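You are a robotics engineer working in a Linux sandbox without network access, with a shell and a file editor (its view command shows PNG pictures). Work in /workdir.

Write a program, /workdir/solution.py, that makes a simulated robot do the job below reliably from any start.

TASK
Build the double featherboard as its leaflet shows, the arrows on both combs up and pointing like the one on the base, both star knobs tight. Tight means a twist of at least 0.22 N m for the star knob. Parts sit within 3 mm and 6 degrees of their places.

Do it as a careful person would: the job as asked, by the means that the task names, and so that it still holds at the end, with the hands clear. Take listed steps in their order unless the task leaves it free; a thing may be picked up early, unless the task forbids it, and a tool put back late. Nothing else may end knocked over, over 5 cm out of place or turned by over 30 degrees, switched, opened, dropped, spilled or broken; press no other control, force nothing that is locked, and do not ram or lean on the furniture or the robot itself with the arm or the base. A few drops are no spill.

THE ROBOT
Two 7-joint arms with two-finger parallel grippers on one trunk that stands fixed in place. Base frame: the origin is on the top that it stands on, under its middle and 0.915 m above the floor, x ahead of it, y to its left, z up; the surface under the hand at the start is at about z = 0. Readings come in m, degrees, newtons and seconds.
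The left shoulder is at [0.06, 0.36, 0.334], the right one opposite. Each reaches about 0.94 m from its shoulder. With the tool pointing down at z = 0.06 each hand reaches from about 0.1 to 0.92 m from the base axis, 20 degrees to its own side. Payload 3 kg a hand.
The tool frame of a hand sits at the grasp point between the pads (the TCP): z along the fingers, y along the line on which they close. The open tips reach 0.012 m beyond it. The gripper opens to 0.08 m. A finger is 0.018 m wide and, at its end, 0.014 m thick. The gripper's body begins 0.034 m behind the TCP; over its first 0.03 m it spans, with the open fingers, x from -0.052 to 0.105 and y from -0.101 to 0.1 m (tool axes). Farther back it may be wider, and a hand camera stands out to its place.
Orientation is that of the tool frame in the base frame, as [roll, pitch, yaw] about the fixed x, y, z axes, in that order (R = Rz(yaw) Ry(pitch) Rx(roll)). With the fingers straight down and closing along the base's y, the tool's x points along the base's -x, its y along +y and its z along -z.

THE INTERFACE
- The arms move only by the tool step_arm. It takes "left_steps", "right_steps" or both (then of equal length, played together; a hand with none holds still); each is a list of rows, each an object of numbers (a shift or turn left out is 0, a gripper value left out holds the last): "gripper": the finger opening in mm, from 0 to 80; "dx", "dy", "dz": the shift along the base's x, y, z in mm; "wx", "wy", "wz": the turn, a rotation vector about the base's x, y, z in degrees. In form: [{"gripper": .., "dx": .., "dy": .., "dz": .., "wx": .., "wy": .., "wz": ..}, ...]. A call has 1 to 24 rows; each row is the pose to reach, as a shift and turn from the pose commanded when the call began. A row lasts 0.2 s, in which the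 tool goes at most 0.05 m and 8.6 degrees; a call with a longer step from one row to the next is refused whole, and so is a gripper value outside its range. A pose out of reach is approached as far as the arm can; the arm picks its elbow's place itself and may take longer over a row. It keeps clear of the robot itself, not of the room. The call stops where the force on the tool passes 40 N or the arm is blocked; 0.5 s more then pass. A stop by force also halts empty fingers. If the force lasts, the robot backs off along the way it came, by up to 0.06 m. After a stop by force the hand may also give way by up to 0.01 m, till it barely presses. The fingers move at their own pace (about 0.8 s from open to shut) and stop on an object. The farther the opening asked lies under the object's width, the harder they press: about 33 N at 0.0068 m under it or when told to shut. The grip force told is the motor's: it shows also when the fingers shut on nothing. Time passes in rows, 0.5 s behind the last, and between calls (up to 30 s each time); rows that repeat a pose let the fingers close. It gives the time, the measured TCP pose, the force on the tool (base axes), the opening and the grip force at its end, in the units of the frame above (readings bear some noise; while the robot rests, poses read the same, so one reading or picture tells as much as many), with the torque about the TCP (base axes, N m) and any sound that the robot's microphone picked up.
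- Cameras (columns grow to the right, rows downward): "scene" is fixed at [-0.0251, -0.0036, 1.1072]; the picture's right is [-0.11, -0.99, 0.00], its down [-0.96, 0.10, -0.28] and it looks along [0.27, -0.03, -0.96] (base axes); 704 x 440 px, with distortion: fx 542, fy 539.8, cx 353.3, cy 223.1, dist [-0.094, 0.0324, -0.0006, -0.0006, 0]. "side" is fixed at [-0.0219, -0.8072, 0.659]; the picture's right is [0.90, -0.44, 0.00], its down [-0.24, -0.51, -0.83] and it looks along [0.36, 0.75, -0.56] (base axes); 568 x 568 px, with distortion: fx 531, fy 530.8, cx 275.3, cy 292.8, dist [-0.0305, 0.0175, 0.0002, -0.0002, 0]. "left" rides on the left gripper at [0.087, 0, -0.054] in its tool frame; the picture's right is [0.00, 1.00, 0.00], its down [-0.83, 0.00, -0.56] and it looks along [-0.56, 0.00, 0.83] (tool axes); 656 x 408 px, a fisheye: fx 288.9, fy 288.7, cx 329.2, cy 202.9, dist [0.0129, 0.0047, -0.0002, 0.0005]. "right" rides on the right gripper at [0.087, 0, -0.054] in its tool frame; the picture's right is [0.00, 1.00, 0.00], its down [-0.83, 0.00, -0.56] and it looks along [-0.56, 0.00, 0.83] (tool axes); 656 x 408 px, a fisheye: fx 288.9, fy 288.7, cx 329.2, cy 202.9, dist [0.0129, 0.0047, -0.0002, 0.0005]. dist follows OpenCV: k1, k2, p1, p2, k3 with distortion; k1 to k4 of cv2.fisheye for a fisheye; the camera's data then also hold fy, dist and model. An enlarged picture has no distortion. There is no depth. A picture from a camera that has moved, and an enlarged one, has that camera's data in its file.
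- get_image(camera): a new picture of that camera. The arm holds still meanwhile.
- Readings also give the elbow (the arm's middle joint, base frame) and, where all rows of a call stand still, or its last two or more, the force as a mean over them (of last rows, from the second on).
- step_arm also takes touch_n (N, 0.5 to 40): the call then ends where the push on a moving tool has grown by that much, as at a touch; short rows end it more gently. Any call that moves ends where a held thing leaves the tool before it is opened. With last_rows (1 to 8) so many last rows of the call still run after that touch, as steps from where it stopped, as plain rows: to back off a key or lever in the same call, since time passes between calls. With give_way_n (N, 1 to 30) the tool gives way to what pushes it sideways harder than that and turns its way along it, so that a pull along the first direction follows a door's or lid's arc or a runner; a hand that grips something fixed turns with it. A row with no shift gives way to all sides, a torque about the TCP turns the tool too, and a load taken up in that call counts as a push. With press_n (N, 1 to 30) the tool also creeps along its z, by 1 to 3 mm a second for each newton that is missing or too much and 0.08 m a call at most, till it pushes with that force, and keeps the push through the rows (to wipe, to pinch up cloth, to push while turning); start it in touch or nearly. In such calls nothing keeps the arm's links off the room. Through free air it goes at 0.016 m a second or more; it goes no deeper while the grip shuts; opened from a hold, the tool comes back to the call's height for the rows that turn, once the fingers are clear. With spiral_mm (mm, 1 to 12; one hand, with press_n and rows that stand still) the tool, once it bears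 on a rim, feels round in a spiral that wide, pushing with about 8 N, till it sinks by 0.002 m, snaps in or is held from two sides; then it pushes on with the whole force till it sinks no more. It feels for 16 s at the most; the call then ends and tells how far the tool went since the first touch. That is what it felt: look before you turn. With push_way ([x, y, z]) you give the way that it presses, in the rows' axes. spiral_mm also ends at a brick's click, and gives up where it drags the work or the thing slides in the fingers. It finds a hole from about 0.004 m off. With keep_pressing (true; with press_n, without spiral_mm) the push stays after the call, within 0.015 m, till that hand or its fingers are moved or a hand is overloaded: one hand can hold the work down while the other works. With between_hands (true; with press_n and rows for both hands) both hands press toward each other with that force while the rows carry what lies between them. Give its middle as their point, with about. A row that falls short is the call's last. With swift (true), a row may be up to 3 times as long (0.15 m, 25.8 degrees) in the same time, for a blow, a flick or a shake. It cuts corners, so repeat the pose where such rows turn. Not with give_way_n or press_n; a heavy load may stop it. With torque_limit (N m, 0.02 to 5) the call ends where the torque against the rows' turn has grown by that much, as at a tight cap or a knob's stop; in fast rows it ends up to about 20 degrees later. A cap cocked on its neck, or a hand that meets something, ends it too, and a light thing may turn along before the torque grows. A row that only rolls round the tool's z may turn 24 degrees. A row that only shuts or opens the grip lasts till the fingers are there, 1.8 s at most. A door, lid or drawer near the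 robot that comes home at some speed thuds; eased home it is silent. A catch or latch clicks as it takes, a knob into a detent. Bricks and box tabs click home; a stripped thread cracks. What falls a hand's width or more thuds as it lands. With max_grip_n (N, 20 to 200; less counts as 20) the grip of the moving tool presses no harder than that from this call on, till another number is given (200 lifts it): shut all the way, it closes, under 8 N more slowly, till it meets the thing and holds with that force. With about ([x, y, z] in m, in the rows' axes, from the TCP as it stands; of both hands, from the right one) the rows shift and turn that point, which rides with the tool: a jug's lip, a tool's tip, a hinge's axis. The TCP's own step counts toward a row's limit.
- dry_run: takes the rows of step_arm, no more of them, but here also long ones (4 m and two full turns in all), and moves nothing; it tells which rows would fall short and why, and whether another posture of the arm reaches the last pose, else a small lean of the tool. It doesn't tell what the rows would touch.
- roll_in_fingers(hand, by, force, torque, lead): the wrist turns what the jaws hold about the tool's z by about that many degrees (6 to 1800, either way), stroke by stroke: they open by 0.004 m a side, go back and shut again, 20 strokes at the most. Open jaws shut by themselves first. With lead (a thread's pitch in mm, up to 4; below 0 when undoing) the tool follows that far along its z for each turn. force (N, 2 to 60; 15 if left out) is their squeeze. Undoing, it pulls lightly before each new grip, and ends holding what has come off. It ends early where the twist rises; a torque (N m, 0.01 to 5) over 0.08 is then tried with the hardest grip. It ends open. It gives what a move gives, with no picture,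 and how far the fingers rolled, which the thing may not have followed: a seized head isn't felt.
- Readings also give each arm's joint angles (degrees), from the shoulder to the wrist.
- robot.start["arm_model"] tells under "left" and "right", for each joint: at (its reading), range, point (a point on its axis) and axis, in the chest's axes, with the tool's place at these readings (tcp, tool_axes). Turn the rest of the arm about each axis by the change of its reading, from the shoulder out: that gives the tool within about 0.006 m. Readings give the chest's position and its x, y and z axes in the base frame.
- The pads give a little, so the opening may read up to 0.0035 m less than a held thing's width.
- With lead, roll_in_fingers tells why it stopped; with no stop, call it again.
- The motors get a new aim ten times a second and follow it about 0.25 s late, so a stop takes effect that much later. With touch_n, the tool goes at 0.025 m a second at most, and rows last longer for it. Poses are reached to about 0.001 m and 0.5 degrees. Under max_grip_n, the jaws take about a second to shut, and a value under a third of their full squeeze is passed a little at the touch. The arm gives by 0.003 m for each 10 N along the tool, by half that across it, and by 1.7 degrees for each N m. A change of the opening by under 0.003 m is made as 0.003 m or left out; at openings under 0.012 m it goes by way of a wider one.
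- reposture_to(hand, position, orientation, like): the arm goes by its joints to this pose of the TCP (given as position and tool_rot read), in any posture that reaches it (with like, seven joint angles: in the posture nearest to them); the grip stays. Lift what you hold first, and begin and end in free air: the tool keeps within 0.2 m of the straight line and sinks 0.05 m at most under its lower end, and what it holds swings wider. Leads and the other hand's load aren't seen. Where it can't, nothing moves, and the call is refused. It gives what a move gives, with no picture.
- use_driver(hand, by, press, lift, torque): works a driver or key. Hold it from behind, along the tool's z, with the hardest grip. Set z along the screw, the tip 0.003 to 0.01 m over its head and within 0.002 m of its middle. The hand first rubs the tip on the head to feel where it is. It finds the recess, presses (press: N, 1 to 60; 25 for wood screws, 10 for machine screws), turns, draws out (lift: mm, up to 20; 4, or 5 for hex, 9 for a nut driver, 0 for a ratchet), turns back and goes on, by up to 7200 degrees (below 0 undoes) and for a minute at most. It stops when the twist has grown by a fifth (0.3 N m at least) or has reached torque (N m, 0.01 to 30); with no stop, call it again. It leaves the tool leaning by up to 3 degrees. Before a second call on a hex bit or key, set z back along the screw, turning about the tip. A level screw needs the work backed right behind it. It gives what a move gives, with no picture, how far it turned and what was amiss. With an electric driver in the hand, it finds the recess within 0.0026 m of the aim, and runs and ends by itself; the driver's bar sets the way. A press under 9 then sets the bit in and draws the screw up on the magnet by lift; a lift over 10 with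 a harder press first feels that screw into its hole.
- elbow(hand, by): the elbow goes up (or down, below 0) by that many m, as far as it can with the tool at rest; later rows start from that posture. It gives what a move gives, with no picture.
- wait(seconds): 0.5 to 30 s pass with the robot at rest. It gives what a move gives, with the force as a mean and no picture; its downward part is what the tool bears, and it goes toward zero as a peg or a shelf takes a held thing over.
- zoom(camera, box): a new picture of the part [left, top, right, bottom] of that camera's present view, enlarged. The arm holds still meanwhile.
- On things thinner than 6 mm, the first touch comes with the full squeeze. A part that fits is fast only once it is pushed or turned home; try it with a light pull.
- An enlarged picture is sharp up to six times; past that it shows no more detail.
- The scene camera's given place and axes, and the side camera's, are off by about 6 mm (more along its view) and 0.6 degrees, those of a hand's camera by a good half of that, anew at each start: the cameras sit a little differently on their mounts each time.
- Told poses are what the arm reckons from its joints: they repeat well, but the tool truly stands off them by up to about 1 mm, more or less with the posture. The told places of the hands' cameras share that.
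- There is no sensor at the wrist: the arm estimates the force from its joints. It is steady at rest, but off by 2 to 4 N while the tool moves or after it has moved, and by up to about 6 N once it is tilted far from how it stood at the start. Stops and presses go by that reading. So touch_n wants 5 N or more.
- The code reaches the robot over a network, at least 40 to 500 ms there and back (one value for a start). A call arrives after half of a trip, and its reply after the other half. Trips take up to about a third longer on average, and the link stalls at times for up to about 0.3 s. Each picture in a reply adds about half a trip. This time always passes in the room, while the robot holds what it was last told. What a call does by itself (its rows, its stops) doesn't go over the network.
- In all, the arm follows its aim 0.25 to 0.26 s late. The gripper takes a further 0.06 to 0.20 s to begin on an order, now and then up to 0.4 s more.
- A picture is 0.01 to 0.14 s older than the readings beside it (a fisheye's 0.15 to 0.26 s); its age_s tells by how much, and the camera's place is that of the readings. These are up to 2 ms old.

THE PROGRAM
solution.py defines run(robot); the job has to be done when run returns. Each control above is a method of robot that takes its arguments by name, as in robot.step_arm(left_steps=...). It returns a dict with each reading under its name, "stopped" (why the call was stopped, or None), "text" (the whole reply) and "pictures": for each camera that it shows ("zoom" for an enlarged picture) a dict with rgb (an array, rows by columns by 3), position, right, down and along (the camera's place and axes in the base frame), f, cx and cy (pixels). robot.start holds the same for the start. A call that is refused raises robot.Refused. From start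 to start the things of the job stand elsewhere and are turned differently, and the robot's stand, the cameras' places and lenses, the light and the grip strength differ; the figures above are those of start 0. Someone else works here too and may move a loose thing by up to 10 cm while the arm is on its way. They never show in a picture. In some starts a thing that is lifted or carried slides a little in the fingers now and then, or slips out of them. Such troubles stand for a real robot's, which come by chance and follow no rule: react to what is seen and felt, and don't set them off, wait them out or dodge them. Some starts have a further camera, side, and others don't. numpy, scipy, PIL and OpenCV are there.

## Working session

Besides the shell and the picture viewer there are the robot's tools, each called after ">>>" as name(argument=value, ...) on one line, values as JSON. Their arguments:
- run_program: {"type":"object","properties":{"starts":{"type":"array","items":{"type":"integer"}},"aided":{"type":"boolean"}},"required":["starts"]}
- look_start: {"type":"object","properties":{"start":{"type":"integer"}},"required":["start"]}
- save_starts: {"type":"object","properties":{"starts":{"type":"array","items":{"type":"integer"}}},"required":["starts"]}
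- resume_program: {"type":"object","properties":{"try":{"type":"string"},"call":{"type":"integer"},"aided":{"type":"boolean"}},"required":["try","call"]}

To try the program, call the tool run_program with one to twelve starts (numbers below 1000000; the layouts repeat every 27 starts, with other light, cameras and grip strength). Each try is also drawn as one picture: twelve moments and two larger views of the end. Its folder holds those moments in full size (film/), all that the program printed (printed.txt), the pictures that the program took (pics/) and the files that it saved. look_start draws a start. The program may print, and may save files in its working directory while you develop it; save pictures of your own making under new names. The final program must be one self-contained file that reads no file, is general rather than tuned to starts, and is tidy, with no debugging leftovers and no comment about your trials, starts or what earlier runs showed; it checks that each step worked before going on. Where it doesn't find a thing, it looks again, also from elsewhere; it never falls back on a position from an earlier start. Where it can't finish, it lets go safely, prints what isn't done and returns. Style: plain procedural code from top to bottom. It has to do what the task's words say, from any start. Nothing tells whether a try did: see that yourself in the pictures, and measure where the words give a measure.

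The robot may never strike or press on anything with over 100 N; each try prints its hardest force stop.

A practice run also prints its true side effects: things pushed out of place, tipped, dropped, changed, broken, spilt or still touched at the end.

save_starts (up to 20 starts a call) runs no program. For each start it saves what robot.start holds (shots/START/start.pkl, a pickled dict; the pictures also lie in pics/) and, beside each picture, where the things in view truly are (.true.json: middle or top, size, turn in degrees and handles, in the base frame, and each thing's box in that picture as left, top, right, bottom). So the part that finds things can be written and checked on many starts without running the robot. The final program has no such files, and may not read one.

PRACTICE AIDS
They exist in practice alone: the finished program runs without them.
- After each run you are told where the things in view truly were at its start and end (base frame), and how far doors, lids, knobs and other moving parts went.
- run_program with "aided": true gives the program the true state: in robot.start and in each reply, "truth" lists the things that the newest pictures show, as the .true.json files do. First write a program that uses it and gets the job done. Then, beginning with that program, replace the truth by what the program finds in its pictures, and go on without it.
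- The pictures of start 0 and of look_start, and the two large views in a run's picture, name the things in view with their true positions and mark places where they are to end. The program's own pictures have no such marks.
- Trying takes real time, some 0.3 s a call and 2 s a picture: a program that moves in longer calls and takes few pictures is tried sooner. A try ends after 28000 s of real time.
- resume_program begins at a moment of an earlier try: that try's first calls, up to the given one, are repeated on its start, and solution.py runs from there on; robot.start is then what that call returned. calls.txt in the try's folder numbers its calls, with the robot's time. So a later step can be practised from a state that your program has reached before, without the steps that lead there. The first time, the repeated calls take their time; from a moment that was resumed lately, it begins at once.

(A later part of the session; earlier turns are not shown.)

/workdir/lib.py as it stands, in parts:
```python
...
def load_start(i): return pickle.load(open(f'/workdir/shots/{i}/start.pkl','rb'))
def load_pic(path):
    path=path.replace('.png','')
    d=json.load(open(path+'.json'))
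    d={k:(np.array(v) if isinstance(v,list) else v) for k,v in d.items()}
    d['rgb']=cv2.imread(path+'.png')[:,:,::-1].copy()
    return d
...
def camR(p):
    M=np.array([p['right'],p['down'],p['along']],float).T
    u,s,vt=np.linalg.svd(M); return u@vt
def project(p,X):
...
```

View /workdir/viz/a.png

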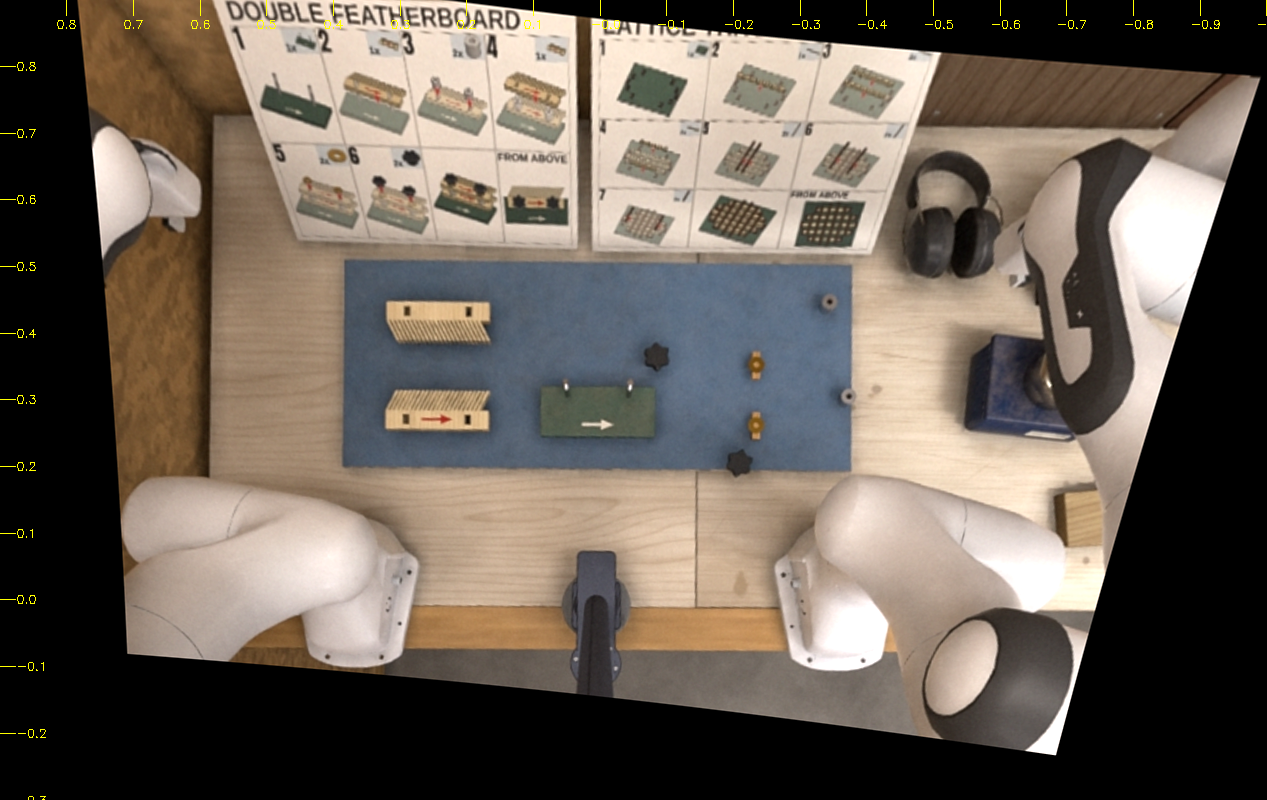

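```bash
cd /workdir; cat > kin.py <<'E'
import numpy as np
from scipy.spatial.transform import Rotation as Rot
SHOULDER={'left':np.array([0.06,0.36,0.334]),'right':np.array([0.06,-0.36,0.334])}
MIRROR={'left':-1.0,'right':1.0}
LO=np.array([-164,-99,-164,6,-164,-33,-209.]); HI=np.array([164,99,164,174,164,179,119.])
ELBOW=np.array([0.0825,0,0.316]); FORE=np.array([-0.0825,0,0.384])
def rz(a):
    a=np.asarray(a,float); c,s,o=np.cos(a),np.sin(a),np.zeros_like(a)
    return np.stack([c,-s,o,s,c,o,o,o,o+1],-1).reshape(a.shape+(3,3))
def ry(a):
    a=np.asarray(a,float); c,s,o=np.cos(a),np.sin(a),np.zeros_like(a)
    return np.stack([c,o,s,o,o+1,o,-s,o,c],-1).reshape(a.shape+(3,3))
def frames(h,q):
    q=np.radians(np.atleast_2d(q)); m=MIRROR[h]
    R1=rz(m*q[:,0]); R3=R1@ry(q[:,1])@rz(m*q[:,2]); R4=R3@ry(q[:,3]); R5=R4@rz(m*q[:,4]); R6=R5@ry(q[:,5]); R7=R6@rz(m*q[:,6])
    S=np.tile(SHOULDER[h],(len(q),1)); E=S+R3@ELBOW; W=E+R4@FORE; T=W+R6@np.array([-0.088,0,0.207])
    return [(S,R1),(S,R3),(E,R4),(W,R5),(W,R6),(T,R7)]
def ik(h,p,R,step=1.0):
    m=MIRROR[h]; q7=np.radians(np.arange(LO[6]+2,HI[6]-2,step))
    R6=R@rz(-m*q7); D=p-R6@np.array([-0.088,0,0.207])-SHOULDER[h]
    a,b=np.linalg.norm(ELBOW),np.linalg.norm(FORE)
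    c=((D**2).sum(1)-a*a-b*b)/(2*a*b); ok=abs(c)<1
    q4=np.arccos(np.clip(c,-1,1))+np.arctan2(0.0825,0.316)+np.arctan2(0.0825,0.384)
    d4=ry(-q4)@ELBOW+FORE; d6=np.einsum('nji,nj->ni',R6,D)
    s5=-d6[:,1]/d4[:,0]; ok&=abs(s5)<1
    q7,q4,d4,d6,s5,R6=[v[ok] for v in (q7,q4,d4,d6,s5,R6)]
    out=[]
    for t5 in (np.arcsin(s5),np.pi-np.arcsin(s5)):
        q6=np.arctan2(np.cos(t5)*d4[:,0],d4[:,2])-np.arctan2(d6[:,0],d6[:,2])
        R3=R6@ry(-q6)@rz(-t5)@ry(-q4)
        for s in (1,-1):
            q2=s*np.arccos(np.clip(R3[:,2,2],-1,1))
            t1=np.arctan2(s*R3[:,1,2],s*R3[:,0,2]); t3=np.arctan2(s*R3[:,2,1],-s*R3[:,2,0])
            out.append(np.stack([m*t1,q2,m*t3,q4,m*t5,q6,q7],1))
    q=np.degrees(np.concatenate(out)); mid=(LO+HI)/2
    q=(q-mid+180)%360-180+mid
    return q[((q>LO)&(q<HI)).all(1)]
E
python3 - <<'E'
from lib import *
from kin import *
np.set_printoptions(precision=4,suppress=True)
for i in range(0,27,4):
  s=load_start(i)
  for h in ('left','right'):
    q=s[h+'_joint angles']; T,R=frames(h,q)[-1]
    Rt=Rot.from_euler('xyz',s[h+'_tool_rot'],degrees=True)
    Q=ik(h,np.array(s[h+'_position']),Rt.as_matrix())
    k=np.argmin(abs(Q-q).sum(1))
    p=s['pictures'][h]
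    c=Rt.inv().apply(p['position']-s[h+'_position']); 
    Rc=Rt.inv().as_matrix()@camR(p)
    print(i,h,(T[0]-s[h+'_position'])*1000,(Rot.from_matrix(R[0])*Rt.inv()).as_rotvec(degrees=True).round(2),len(Q),abs(Q[k]-q).max().round(1),'cam',c,Rc[:,2],Rc[:,0])
ims=[]
for i in range(12):
    s=load_start(i); ims.append(cv2.resize(s['pictures']['left']['rgb'][260:360,140:520,::-1],None,fx=1.6,fy=1.6))
cv2.imwrite('viz/a.png',np.vstack([np.hstack(ims[k:k+2]) for k in range(0,12,2)]))
E
```

```text
0 left [ 0.1405  0.6585 -0.2356] [0.05 0.01 0.06] 133 1.5 cam [ 0.0873 -0.0004 -0.052 ] [-0.5623  0.0006  0.827 ] [-0.0018  1.     -0.0019]
0 right [-0.1046  0.1085  0.2548] [-0.02  0.01  0.05] 221 0.7 cam [ 0.0865 -0.0003 -0.054 ] [-0.5621  0.0002  0.827 ] [-0.0012  1.     -0.001 ]
4 left [-0.1489  0.5105 -0.5897] [0.02 0.04 0.06] 213 1.3 cam [ 0.087   0.0001 -0.0525] [-0.5626  0.0007  0.8267] [ 0.0006  1.     -0.0004]
4 right [0.0799 0.2904 0.579 ] [ 0.06 -0.09 -0.05] 183 9.2 cam [ 0.0865 -0.0002 -0.0532] [-0.5627  0.0002  0.8266] [-0.0003  1.     -0.0005]
8 left [0.1155 0.3475 0.5227] [-0.07 -0.03  0.03] 218 0.1 cam [ 0.0871  0.0003 -0.0528] [-0.5629 -0.0022  0.8265] [-0.0014  1.      0.0017]
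8 right [ 0.2599  0.2683 -0.0309] [ 0.01 -0.02  0.09] 178 5.0 cam [ 0.0864 -0.0004 -0.0539] [-0.5633 -0.0013  0.8262] [-0.0006  1.      0.0012]
12 left [ 0.0966  0.226  -0.1717] [ 0.02  0.01 -0.01] 202 2.7 cam [ 0.0863  0.0005 -0.0523] [-0.5625 -0.0007  0.8268] [-0.0008  1.      0.0003]
12 right [ 0.5344 -0.3484  0.0312] [ 0.04 -0.01 -0.08] 177 5.1 cam [ 0.0868  0.0002 -0.0541] [-0.5628 -0.0009  0.8266] [-0.0006  1.      0.0006]
16 left [ 0.1268 -0.0282  0.1758] [-0.02  0.03  0.02] 207 0.9 cam [ 0.0864  0.0006 -0.0526] [-0.562  -0.0002  0.8271] [0.0009 1.     0.0008]
16 right [-0.4358 -0.1096 -0.5864] [ 0.05  0.13 -0.04] 194 9.2 cam [ 0.087  -0.0004 -0.0539] [-0.5619  0.0001  0.8272] [-0.0003  1.     -0.0003]
20 left [ 0.0894 -0.1499 -0.412 ] [ 0.03  0.03 -0.01] 214 0.3 cam [ 0.0867 -0.0008 -0.052 ] [-0.5641 -0.0003  0.8257] [-0.001   1.     -0.0003]
20 right [-0.159   0.2341 -0.6132] [-0.06  0.05  0.08] 175 2.3 cam [ 0.0862  0.0005 -0.054 ] [-0.5639 -0.0012  0.8259] [-0.0012  1.      0.0006]
24 left [0.2571 0.7269 0.15  ] [ 0.05 -0.02  0.06] 198 1.6 cam [ 0.0869 -0.     -0.0526] [-0.5617  0.0013  0.8273] [ 0.0014  1.     -0.0007]
24 right [0.1614 0.2294 0.5442] [ 0.03  0.   -0.04] 208 0.4 cam [ 0.0862 -0.0002 -0.0542] [-0.5616 -0.0002  0.8274] [-0.0001  1.      0.0002]
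```

View /workdir/viz/a.png

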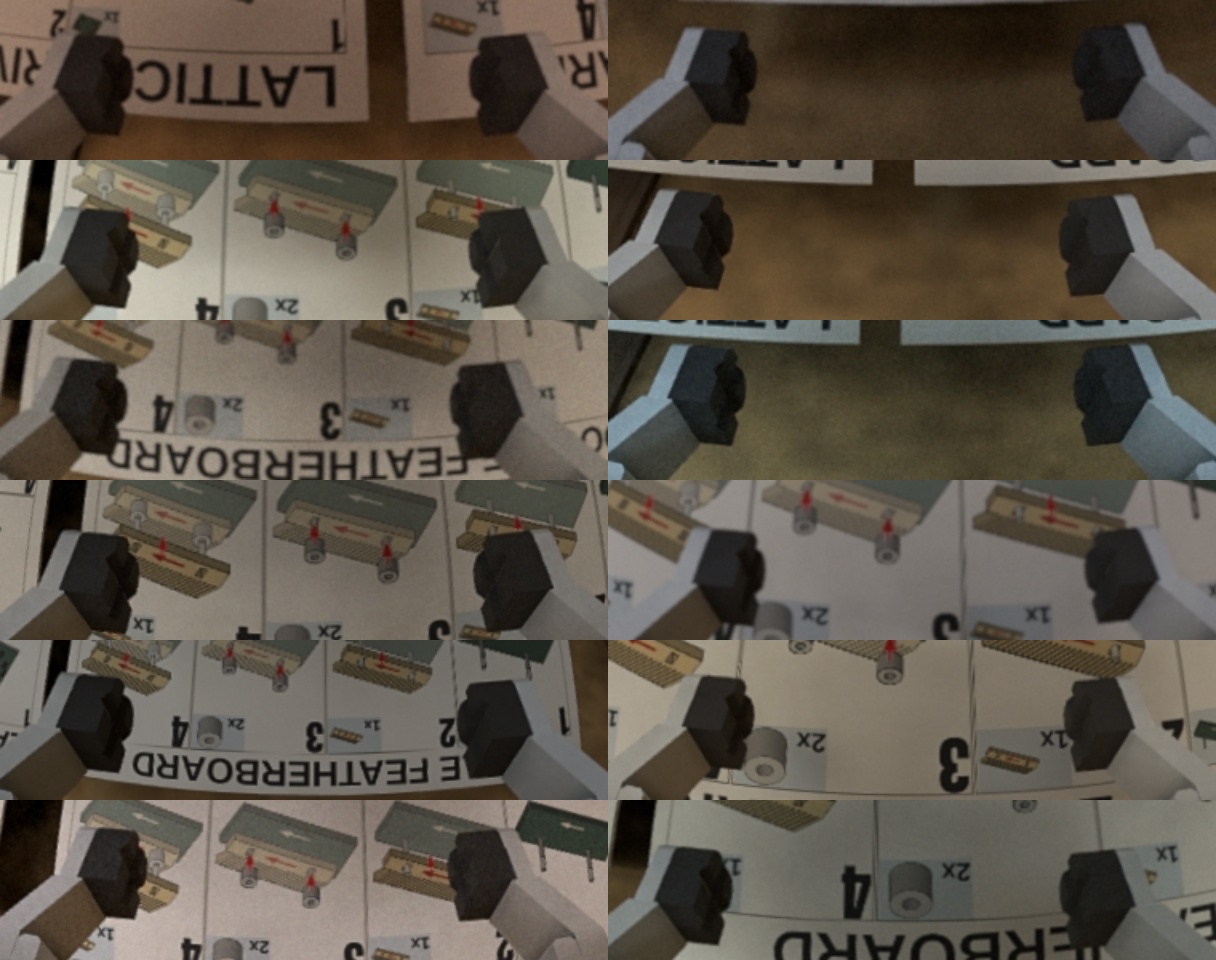

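```bash
cd /workdir; cat > dev.py <<'E'
import numpy as np, cv2, pickle, os, time
from scipy.spatial.transform import Rotation as Rot
from lib import *
from kin import *
np.set_printoptions(precision=4,suppress=True)
S={}
def init(robot): S['robot']=robot; S['r']=robot.start
def pose(h):
    r=S['r']
    return np.array(r[h+'_position']), Rot.from_euler('xyz',r[h+'_tool_rot'],degrees=True)
def show(h,tag=''):
    r=S['r']; print(tag,h,'t',r['time_s'],r['stopped'],r[h+'_position'],r[h+'_tool_rot'],'q',r[h+'_joint angles'],'F',r[h+'_force'],'T',r[h+'_torque'],'open',r[h+'_opening'],r[h+'_grasp_force'])
def move(h,p=None,R=None,g=None,v=0.04,hold=0,**kw):
    robot=S['robot']
    while True:
        p0,R0=pose(h)
        d=(np.array(p)-p0) if p is not None else np.zeros(3)
        w=(R*R0.inv()).as_rotvec(degrees=True) if R is not None else np.zeros(3)
        n=int(max(1,np.ceil(np.linalg.norm(d)/v),np.ceil(np.linalg.norm(w)/8)))
        rows=[]
        for i in range(1,min(n,24)+1):
            a=d*i/n*1000;b=w*i/n
            row=dict(dx=a[0],dy=a[1],dz=a[2],wx=b[0],wy=b[1],wz=b[2])
            if g is not None: row['gripper']=g
            rows.append(row)
        rows=(rows+[rows[-1]]*hold)[:24]
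        S['r']=robot.step_arm(**{h+'_steps':rows},**kw)
        show(h,'move')
        if n<=24 or S['r']['stopped']: return S['r']
def grip(h,g,**kw):
    S['r']=S['robot'].step_arm(**{h+'_steps':[dict(gripper=g)]},**kw); show(h,'grip'); return S['r']
def down(yaw=0,pitch=0):
    return Rot.from_euler('z',yaw,degrees=True)*Rot.from_euler('y',pitch,degrees=True)*Rot.from_euler('xyz',[180,0,180],degrees=True)
def jump(h,p,R,wall=0.47):
    Q=ik(h,np.array(p,float),R.as_matrix()); q0=np.array(S['r'][h+'_joint angles'])
    F=frames(h,Q); E=F[2][0]
    c=(((Q-q0)/[1,1,1,1,1.5,1.5,3])**2).sum(1)**.5+2000*np.maximum(0,E[:,1]-wall+0.05)+1000*np.maximum(0,0.5-E[:,2])+10*np.maximum(0,8-np.minimum(Q-LO,HI-Q)).sum(1)
    q=Q[np.argmin(c)]
    print('jump to',q.round(1),'elbow',E[np.argmin(c)])
    S['r']=S['robot'].reposture_to(hand=h,position=list(map(float,p)),orientation=list(R.as_euler('xyz',degrees=True)),like=list(q))
    show(h,'jump'); return S['r']
def zoomat(cam,X,half,pic=None):
    if pic is None: pic=S['robot'].get_image(camera=cam)['pictures'][cam]
    u,v=project(pic,X); H,W=pic['rgb'].shape[:2]
    box=[max(0,u-half),max(0,v-half),min(W,u+half),min(H,v+half)]
    r=S['robot'].zoom(camera=cam,box=[int(b) for b in box]); z=r['pictures']['zoom']
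    print('zoom',cam,[int(b) for b in box],r['text'],z['rgb'].shape,z['f'],z['cx'],z['cy'])
    return z
E
cat > solution.py <<'E'
import sys; sys.path.insert(0,'/workdir')
from dev import *
def run(robot):
    init(robot)
    sc=robot.start['pictures']['side']
    p=np.array([0.40,-0.12,0.2])
    jump('left',[0.42,0.35,0.3],down())
    v=p+[0,0,0.05]-sc['position']; v/=np.linalg.norm(v)
    z=np.array([0,0,-1.]); z-=v*(z@v); z/=np.linalg.norm(z)
    R=Rot.from_matrix(np.array([np.cross(v,z),v,z]).T)
    r=jump('right',p,R); print(r['text'])
    zoomat('side',p-0.05*z,100,sc)
    R=Rot.from_matrix(np.array([-v,np.cross(z,-v),z]).T)
    r=jump('right',p,R)
    zoomat('side',p-0.05*z,100,sc)
    grip('right',20)
    zoomat('side',p,45,sc)
    grip('right',80)
    jump('right',[0.39,-0.086,0.10],down())
    zoomat('right',[0.367,-0.086,0.024],50)
    jump('right',[0.38,-0.235,0.10],down())
    zoomat('right',[0.36,-0.235,0.02],50)
    move('right',[0.36,-0.235,0.045])
    zoomat('right',[0.36,-0.235,0.02],80)
    move('right',[0.36,-0.235,0.10])
    move('right',[0.42,-0.34,0.10])
    zoomat('right',[0.45,-0.34,0.02],50)
    jump('right',[0.42,-0.1,0.12],down(-90))
    zoomat('right',[0.367,-0.086,0.024],50)
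    jump('right',[0.33,-0.2,0.12],down(90,-30))
    zoomat('right',[0.30,0,0.05],100)
    zoomat('right',[0.367,-0.086,0.024],50)
    zoomat('right',[0.285,0.234,0.02],50)
E
```

```text
(no output)
```

>>> run_program(starts=[0])

```text
start 0: the program ran to its end; ended at 45 s after 31 calls; force stops 0; side effects: none; picture: runs/004_start0/film.png
truly, at the start (base frame, m): maple featherboard comb middle [0.285, 0.234, 0.027], turned -90.0 degrees; aluminium spacer middle [0.45, -0.34, 0.022], turned -113.0 degrees; brass washer middle [0.27, -0.235, 0.021], turned 180.0 degrees; maple featherboard comb middle [0.415, 0.234, 0.027], turned -90.0 degrees; aluminium spacer middle [0.311, -0.369, 0.022], turned -108.0 degrees; brass washer middle [0.36, -0.235, 0.021], turned 180.0 degrees; star knob middle [0.211, -0.208, 0.024], turned -163.0 degrees; star knob middle [0.367, -0.086, 0.024], turned 94.0 degrees; trivet leaflet middle [0.631, -0.2, 0.133], turned -90.0 degrees; fixings box latch middle [0.464, -0.691, 0.141], turned to 0.0 degrees (shut 0.0, open 100.0); ear defenders middle [0.58, -0.516, 0.041], turned -90.0 degrees; featherboard leaflet middle [0.638, 0.24, 0.133], turned -91.0 degrees; steel bench weight middle [0.32, -0.641, 0.101], turned -90.0 degrees; dowel box lid middle [0.32, -0.641, 0.068], turned -96.0 degrees; blue kit board middle [0.36, 0.0, 0.01], turned -90.0 degrees; featherboard base middle [0.287, 0.0, 0.051], turned -90.0 degrees
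truly, at the end (base frame, m): maple featherboard comb middle [0.285, 0.234, 0.027], turned -90.0 degrees; aluminium spacer middle [0.45, -0.34, 0.022], turned -113.0 degrees; brass washer middle [0.27, -0.235, 0.021], turned 180.0 degrees; maple featherboard comb middle [0.415, 0.234, 0.027], turned -90.0 degrees; aluminium spacer middle [0.311, -0.369, 0.022], turned -108.0 degrees; brass washer middle [0.36, -0.235, 0.021], turned 180.0 degrees; star knob middle [0.211, -0.208, 0.024], turned -163.0 degrees; star knob middle [0.367, -0.086, 0.024], turned 94.0 degrees; featherboard base middle [0.287, 0.0, 0.051], turned -90.0 degrees; blue kit board middle [0.36, 0.0, 0.01], turned -90.0 degrees; trivet leaflet middle [0.631, -0.2, 0.133], turned -90.0 degrees; featherboard leaflet middle [0.638, 0.24, 0.133], turned -91.0 degrees; ear defenders middle [0.58, -0.516, 0.041], turned -90.0 degrees; steel bench weight middle [0.32, -0.641, 0.101], turned -90.0 degrees; dowel box lid middle [0.32, -0.641, 0.068], turned -96.0 degrees
truly, parts that move: fixings box latch turns from 0 (shut) to 100 (open) degrees: 0 at the start, 0 to 0 on the way, 0 at the end
.6] T [-0.08, -0.1, 0.07] open 0.0795 0.0
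jump to [ 10.    9.2  27.6 150.7 -11.5  21.6  48. ] elbow [ 0.174  -0.3012  0.6343]
jump right t 16.8 None [0.3903, -0.0859, 0.0996] [179.8, 0.0, 179.8] q [13.0, 9.0, 24.7, 150.8, -10.1, 21.2, 47.1] F [0.1, -1.2, 2.2] T [0.18, -0.06, 0.05] open 0.0795 0.0
zoom right [279, 111, 379, 211] 6.28 times; it has an f, cx and cy of its own (656, 656, 3) 1815.0 329.1 604.0
jump to [  8.7  -2.4  13.2 166.2   1.9  16.1  20. ] elbow [ 0.1237 -0.3313  0.653 ]
jump right t 19.8 None [0.38, -0.2356, 0.1004] [180.0, 0.0, -179.9] q [2.5, -2.5, 19.6, 166.2, 2.9, 16.3, 19.2] F [0.3, -0.4, 1.2] T [0.07, -0.13, -0.12] open 0.0795 0.1
zoom right [280, 112, 380, 212] 6.28 times; it has an f, cx and cy of its own (656, 656, 3) 1815.0 322.6 597.1
move right t 22.2 None [0.3596, -0.2349, 0.0448] [-179.8, 0.0, -179.9] q [14.1, 10.0, 4.2, 166.8, -16.2, 3.4, 34.3] F [-1.1, 0.0, 1.0] T [-0.08, -0.3, -0.04] open 0.0795 0.0
zoom right [249, 190, 409, 350] 3.65 times; it has an f, cx and cy of its own (656, 656, 3) 1054.8 328.8 50.5
move right t 24.8 None [0.3601, -0.2347, 0.0994] [-179.9, 0.0, -179.9] q [6.4, -4.7, 17.8, 169.3, 5.1, 15.3, 19.1] F [0.1, 0.7, -0.1] T [-0.07, -0.15, -0.16] open 0.0795 0.0
move right t 26.5 None [0.4203, -0.3399, 0.1001] [-179.9, -0.2, -179.8] q [-3.8, -0.1, 7.0, 163.0, -0.2, 17.2, 3.2] F [-1.0, -0.1, 0.9] T [-0.13, -0.16, 0.0] open 0.0795 0.1
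zoom right [280, 185, 380, 285] 6.33 times; it has an f, cx and cy of its own (656, 656, 3) 1828.5 322.5 115.5
jump to [ -42.5   26.9   72.4  145.   -47.1   36.  -201. ] elbow [ 0.2348 -0.4137  0.6046]
jump right t 33.6 None [0.4203, -0.0995, 0.1196] [-179.9, 0.0, 90.2] q [-42.6, 27.4, 72.5, 144.8, -47.5, 36.4, -200.9] F [0.2, -1.5, 0.7] T [0.21, -0.21, -0.02] open 0.0795 0.0
zoom right [190, 112, 290, 212] 5.63 times; it has an f, cx and cy of its own (656, 656, 3) 1627.8 878.4 587.5
jump to [ -40.    17.8   37.5  153.8 -124.6  -23.5   33. ] elbow [ 0.2141 -0.4236  0.6149]
jump right t 41.3 None [0.3299, -0.1998, 0.1196] [-179.9, 30.2, -90.2] q [-36.7, 16.9, 33.6, 154.9, -120.5, -24.5, 28.6] F [-1.0, -1.3, 1.4] T [0.08, -0.31, -0.14] open 0.0795 0.0
zoom right [258, 162, 458, 362] 2.79 times; it has an f, cx and cy of its own (656, 656, 3) 806.7 225.5 123.3
zoom right [235, 157, 335, 257] 6.27 times; it has an f, cx and cy of its own (656, 656, 3) 1810.5 619.0 300.7
zoom right [304, 226, 404, 326] 5.92 times; it has an f, cx and cy of its own (656, 656, 3) 1711.3 166.5 -137.8
```

```bash
cd /workdir; head -40 runs/004_start0/printed.txt | cut -c1-260; ls runs/004_start0/pics/*zoom.png; cat > mont.py <<'E'
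import sys,cv2,numpy as np
def mont(files,cols,size,out='viz/a.png',gain=True):
    ims=[]
    for f in files:
        im=cv2.imread(f) if isinstance(f,str) else f
        s=size/max(im.shape[:2]); im=cv2.resize(im,None,fx=s,fy=s,interpolation=cv2.INTER_AREA)
        if gain: im=np.clip(255*(im/max(60,np.percentile(im,99.5)))**0.8,0,255).astype(np.uint8)
        if isinstance(f,str): cv2.putText(im,f.split('/')[-1][:-4],(3,14),0,0.45,(0,255,255))
        ims.append(im)
    H=max(i.shape[0] for i in ims); W=max(i.shape[1] for i in ims)
    g=np.zeros((H*((len(ims)+cols-1)//cols),W*cols,3),np.uint8)
    for k,im in enumerate(ims): g[k//cols*H:k//cols*H+im.shape[0],k%cols*W:k%cols*W+im.shape[1]]=im
    cv2.imwrite(out,g)
if __name__=='__main__': mont(sys.argv[3:],int(sys.argv[1]),int(sys.argv[2]))
E
python3 - <<'E'
from mont import mont
import glob
f=sorted(glob.glob('runs/004_start0/pics/*zoom.png'))
mont(f[:3],3,568,'viz/a.png'); mont(f[3:],4,420,'viz/b.png')
E
```

```text
jump to [ 12.4 -32.1 -10.6 154.4  -6.6  57.4   7. ] elbow [-0.0334  0.3961  0.6449]
jump left t 2.6 None [0.4193, 0.3503, 0.3001] [179.9, 0.1, 179.8] q [13.4, -32.4, -11.5, 154.5, -7.5, 57.4, 7.5] F [1.0, 1.5, 0.6] T [0.02, 0.12, -0.06] open 0.0799 0.0
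jump to [ 12.4   3.7  26.6 133.2 -10.9  69.6  77. ] elbow [ 0.1437 -0.3038  0.6446]
jump right t 5.8 None [0.4, -0.1199, 0.1997] [-152.9, -0.1, 148.7] q [11.7, 3.9, 27.3, 133.0, -11.0, 69.8, 76.9] F [0.2, 0.0, -0.3] T [0.0, -0.14, 0.15] open 0.0799 0.1
time_s: 5.8
left_position: [0.4198, 0.3501, 0.3002]
left_tool_rot: [179.8, 0.0, 179.9]
left_force: [1.2, 1.5, 0.5]
left_torque: [0.01, 0.14, -0.06]
left_opening: 0.0799
left_grasp_force: 0.0
left_joint angles: [13.4, -32.2, -11.5, 154.4, -7.5, 57.5, 7.5]
left_elbow: [-0.034, 0.399, 0.644]
right_position: [0.4, -0.1199, 0.1997]
right_tool_rot: [-152.9, -0.1, 148.7]
right_force: [0.2, 0.0, -0.3]
right_torque: [0.0, -0.14, 0.15]
right_opening: 0.0799
right_grasp_force: 0.1
right_joint angles: [11.7, 3.9, 27.3, 133.0, -11.0, 69.8, 76.9]
right_elbow: [0.1451, -0.3039, 0.644]
chest position: [0.0, -0.0, 0.334]
chest axes: [[1.0, 0.0001, 0.0], [-0.0001, 1.0, 0.0], [0.0, 0.0, 1.0]]
zoom side [223, 123, 423, 323] 2.82 times; it has an f, cx and cy of its own (568, 568, 3) 1499.5 148.4 482.3
jump to [ 12.4   3.7  26.6 133.2 -10.9  69.6 -13. ] elbow [ 0.1437 -0.3038  0.6446]
jump right t 9.6 None [0.4003, -0.12, 0.1998] [179.9, -27.0, -121.6] q [9.7, 3.9, 29.3, 133.0, -11.0, 69.7, -12.8] F [-0.1, -0.1, -0.6] T [-0.06, -0.09, 0.07] open 0.0799 0.0
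zoom side [223, 123, 423, 323] 2.82 times; it has an f, cx and cy of its own (568, 568, 3) 1499.5 148.4 482.3
grip right t 11.9 None [0.4002, -0.1199, 0.1997] [180.0, -27.0, -121.7] q [9.7, 3.9, 29.3, 133.0, -11.0, 69.7, -12.7] F [-0.1, 0.1, -0.6] T [-0.1, -0.09, 0.07] open 0.0198 0.1
zoom side [276, 207, 366, 297] 6.30 times; it has an f, cx and cy of its own (568, 568, 3) 3344.0 -4.3 541.5
grip right t 14.2 None [0.4002, -0.1199, 0.1997] [180.0, -27.0, -121.7] q [9.7, 3.9, 29.3, 133.0, -11.0, 69.7, -12.7] F [-0.1, 0.0, -0.6] T [-0.08, -0.1, 0.07] open 0.0795 0.0
jump to [ 10.    9.2  27.6 150.7 -11.5  21.6  48. ] elbow [ 0.174  -0.3012  0.6343]
jump right t 16.8 None [0.3903, -0.0859, 0.0996] [179.8, 0.0, 179.8] q [13.0, 9.0, 24.7, 150.8, -10.1, 21.2, 47.1] F [0.1, -1.2, 2.2] T [0.18, -0.06, 0.05] open 0.0795 0.0
zoom right [279, 111, 379, 211] 6.28 times; it has an f, cx and cy of its own (656, 656, 3) 1815.0 329.1 604.0
jump to [  8.7  -2.4  13.2 166.2   1.9  16.1  20. ] elbow [ 0.1237 -0.3313  0.653 ]
jump right t 19.8 None [0.38, -0.2356, 0.1004] [180.0, 0.0, -179.9] q [2.5, -2.5, 19.6, 166.2, 2.9, 16.3, 19.2] F [0.3, -0.4, 1.2] T [0.07, -0.13, -0.12] open 0.0795 0.1
zoom right [280, 112, 380, 212] 6.28 times; it has an f, cx and cy of its own (656, 656, 3) 1815.0 322.6 597.1
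move right t 22.2 None [0.3596, -0.2349, 0.0448] [-179.8, 0.0, -179.9] q [14.1, 10.0, 4.2, 166.8, -16.2, 3.4, 34.3] F [-1.1, 0.0, 1.0] T [-0.08, -0.3, -0.04] open 0.0795 0.0
zoom right [249, 190, 409, 350] 3.65 times; it has an f, cx and cy of its own (656, 656, 3) 1054.8 328.8 50.5
move right t 24.8 None [0.3601, -0.2347, 0.0994] [-179.9, 0.0, -179.9] q [6.4, -4.7, 17.8, 169.3, 5.1, 15.3, 19.1] F [0.1, 0.7, -0.1] T [-0.07, -0.15, -0.16] open 0.0795 0.0
move right t 26.5 None [0.4203, -0.3399, 0.1001] [-179.9, -0.2, -179.8] q [-3.8, -0.1, 7.0, 163.0, -0.2, 17.2, 3.2] F [-1.0, -0.1, 0.9] T [-0.13, -0.16, 0.0] open 0.0795 0.1
runs/004_start0/pics/004_zoom.png
runs/004_start0/pics/006_zoom.png
runs/004_start0/pics/009_zoom.png
runs/004_start0/pics/014_zoom.png
runs/004_start0/pics/017_zoom.png
runs/004_start0/pics/021_zoom.png
runs/004_start0/pics/025_zoom.png
runs/004_start0/pics/030_zoom.png
runs/004_start0/pics/034_zoom.png
runs/004_start0/pics/036_zoom.png
runs/004_start0/pics/038_zoom.png
```

View /workdir/viz/a.png

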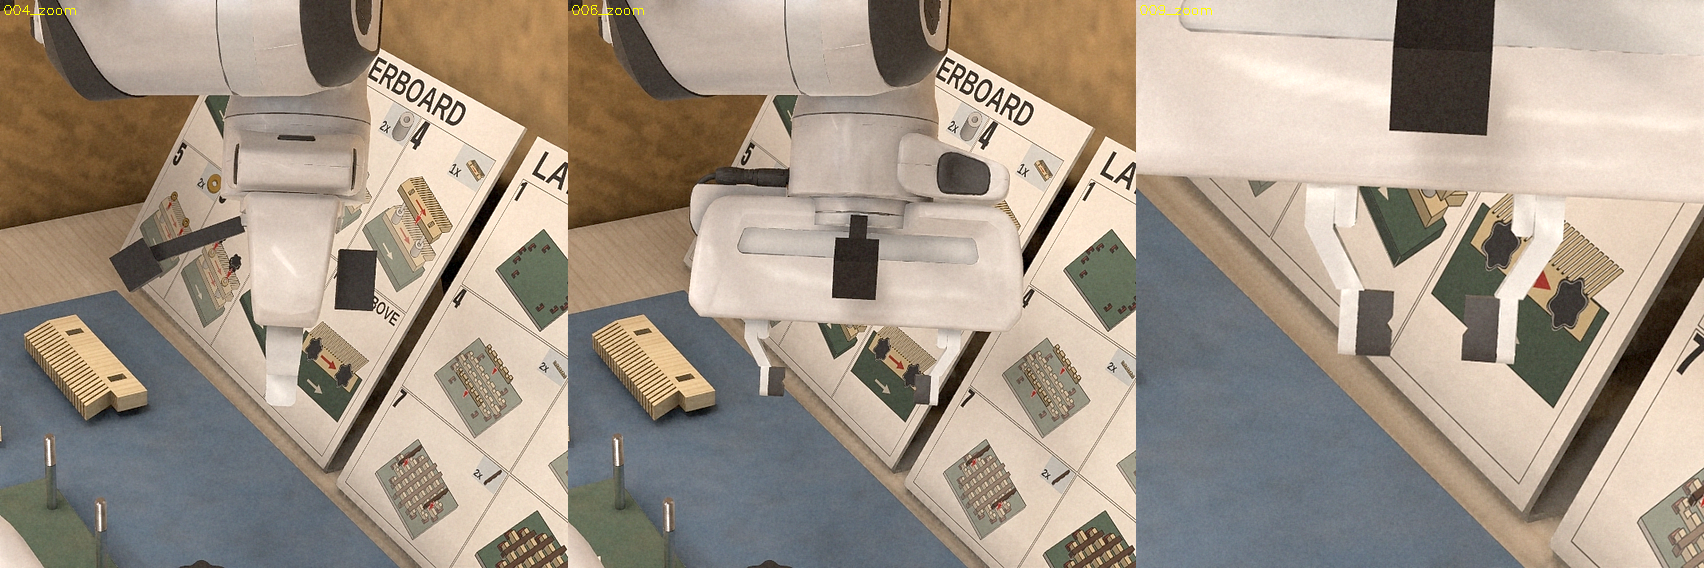

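View /workdir/viz/b.png

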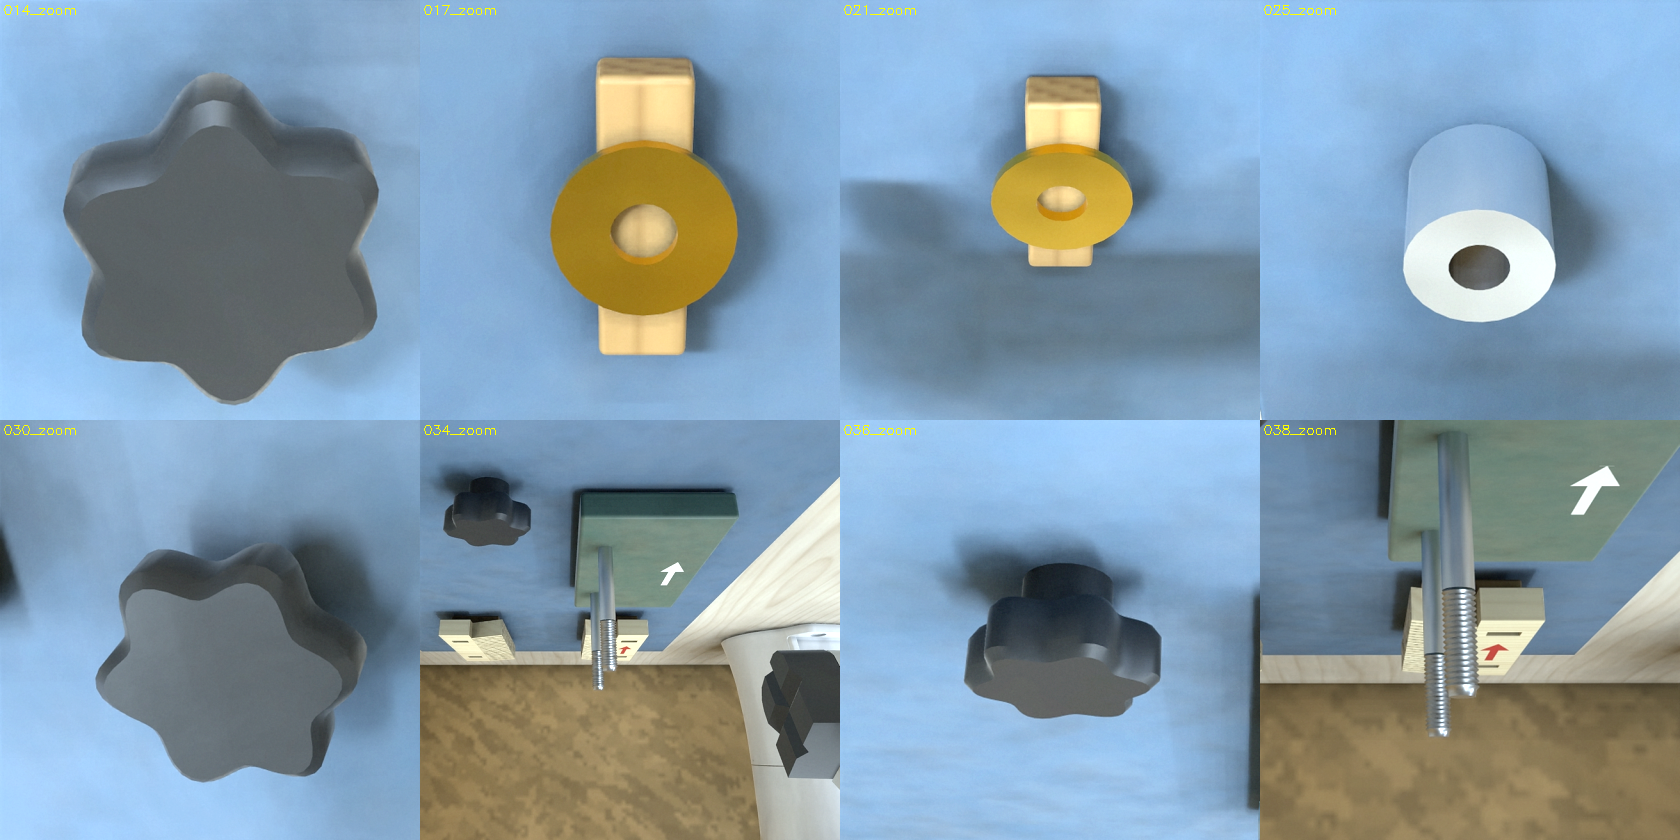

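```bash
cd /workdir; python3 - <<'E'
from lib import *
from mont import mont
# metric profile of the gripper from the two side views
p=np.array([0.4,-0.12,0.2]); ims=[]
for n,rot,ax in (('004',[-152.9,-0.1,148.7],0),('006',[179.9,-27.0,-121.6],1)):
    z=load_pic(f'runs/004_start0/pics/{n}_zoom'); R=Rot.from_euler('xyz',rot,degrees=True).as_matrix()
    res=0.0003; us=np.arange(-0.13,0.13,res); vs=np.arange(-0.2,0.03,res)
    X=p+us[None,:,None]*R[:,ax]+vs[:,None,None]*R[:,2]
    uv=project(z,X).astype(np.float32); im=cv2.remap(z['rgb'],uv[...,0],uv[...,1],cv2.INTER_CUBIC)[:,:,::-1].copy()
    im=np.clip(im*1.3,0,255).astype(np.uint8)
    for u in range(-120,130,20):
        c=int((u/1000+0.13)/res); cv2.line(im,(c,0),(c,999),(0,200,0),1); cv2.putText(im,str(u),(c+2,12),0,0.4,(0,0,255))
    for v in range(-200,30,20):
        c=int((v/1000+0.2)/res); cv2.line(im,(0,c),(999,c),(0,200,0),1); cv2.putText(im,str(v),(2,c-2),0,0.4,(0,0,255))
    ims.append(im)
cv2.imwrite('viz/a.png',np.hstack(ims))
E
```

```text
(no output)
```

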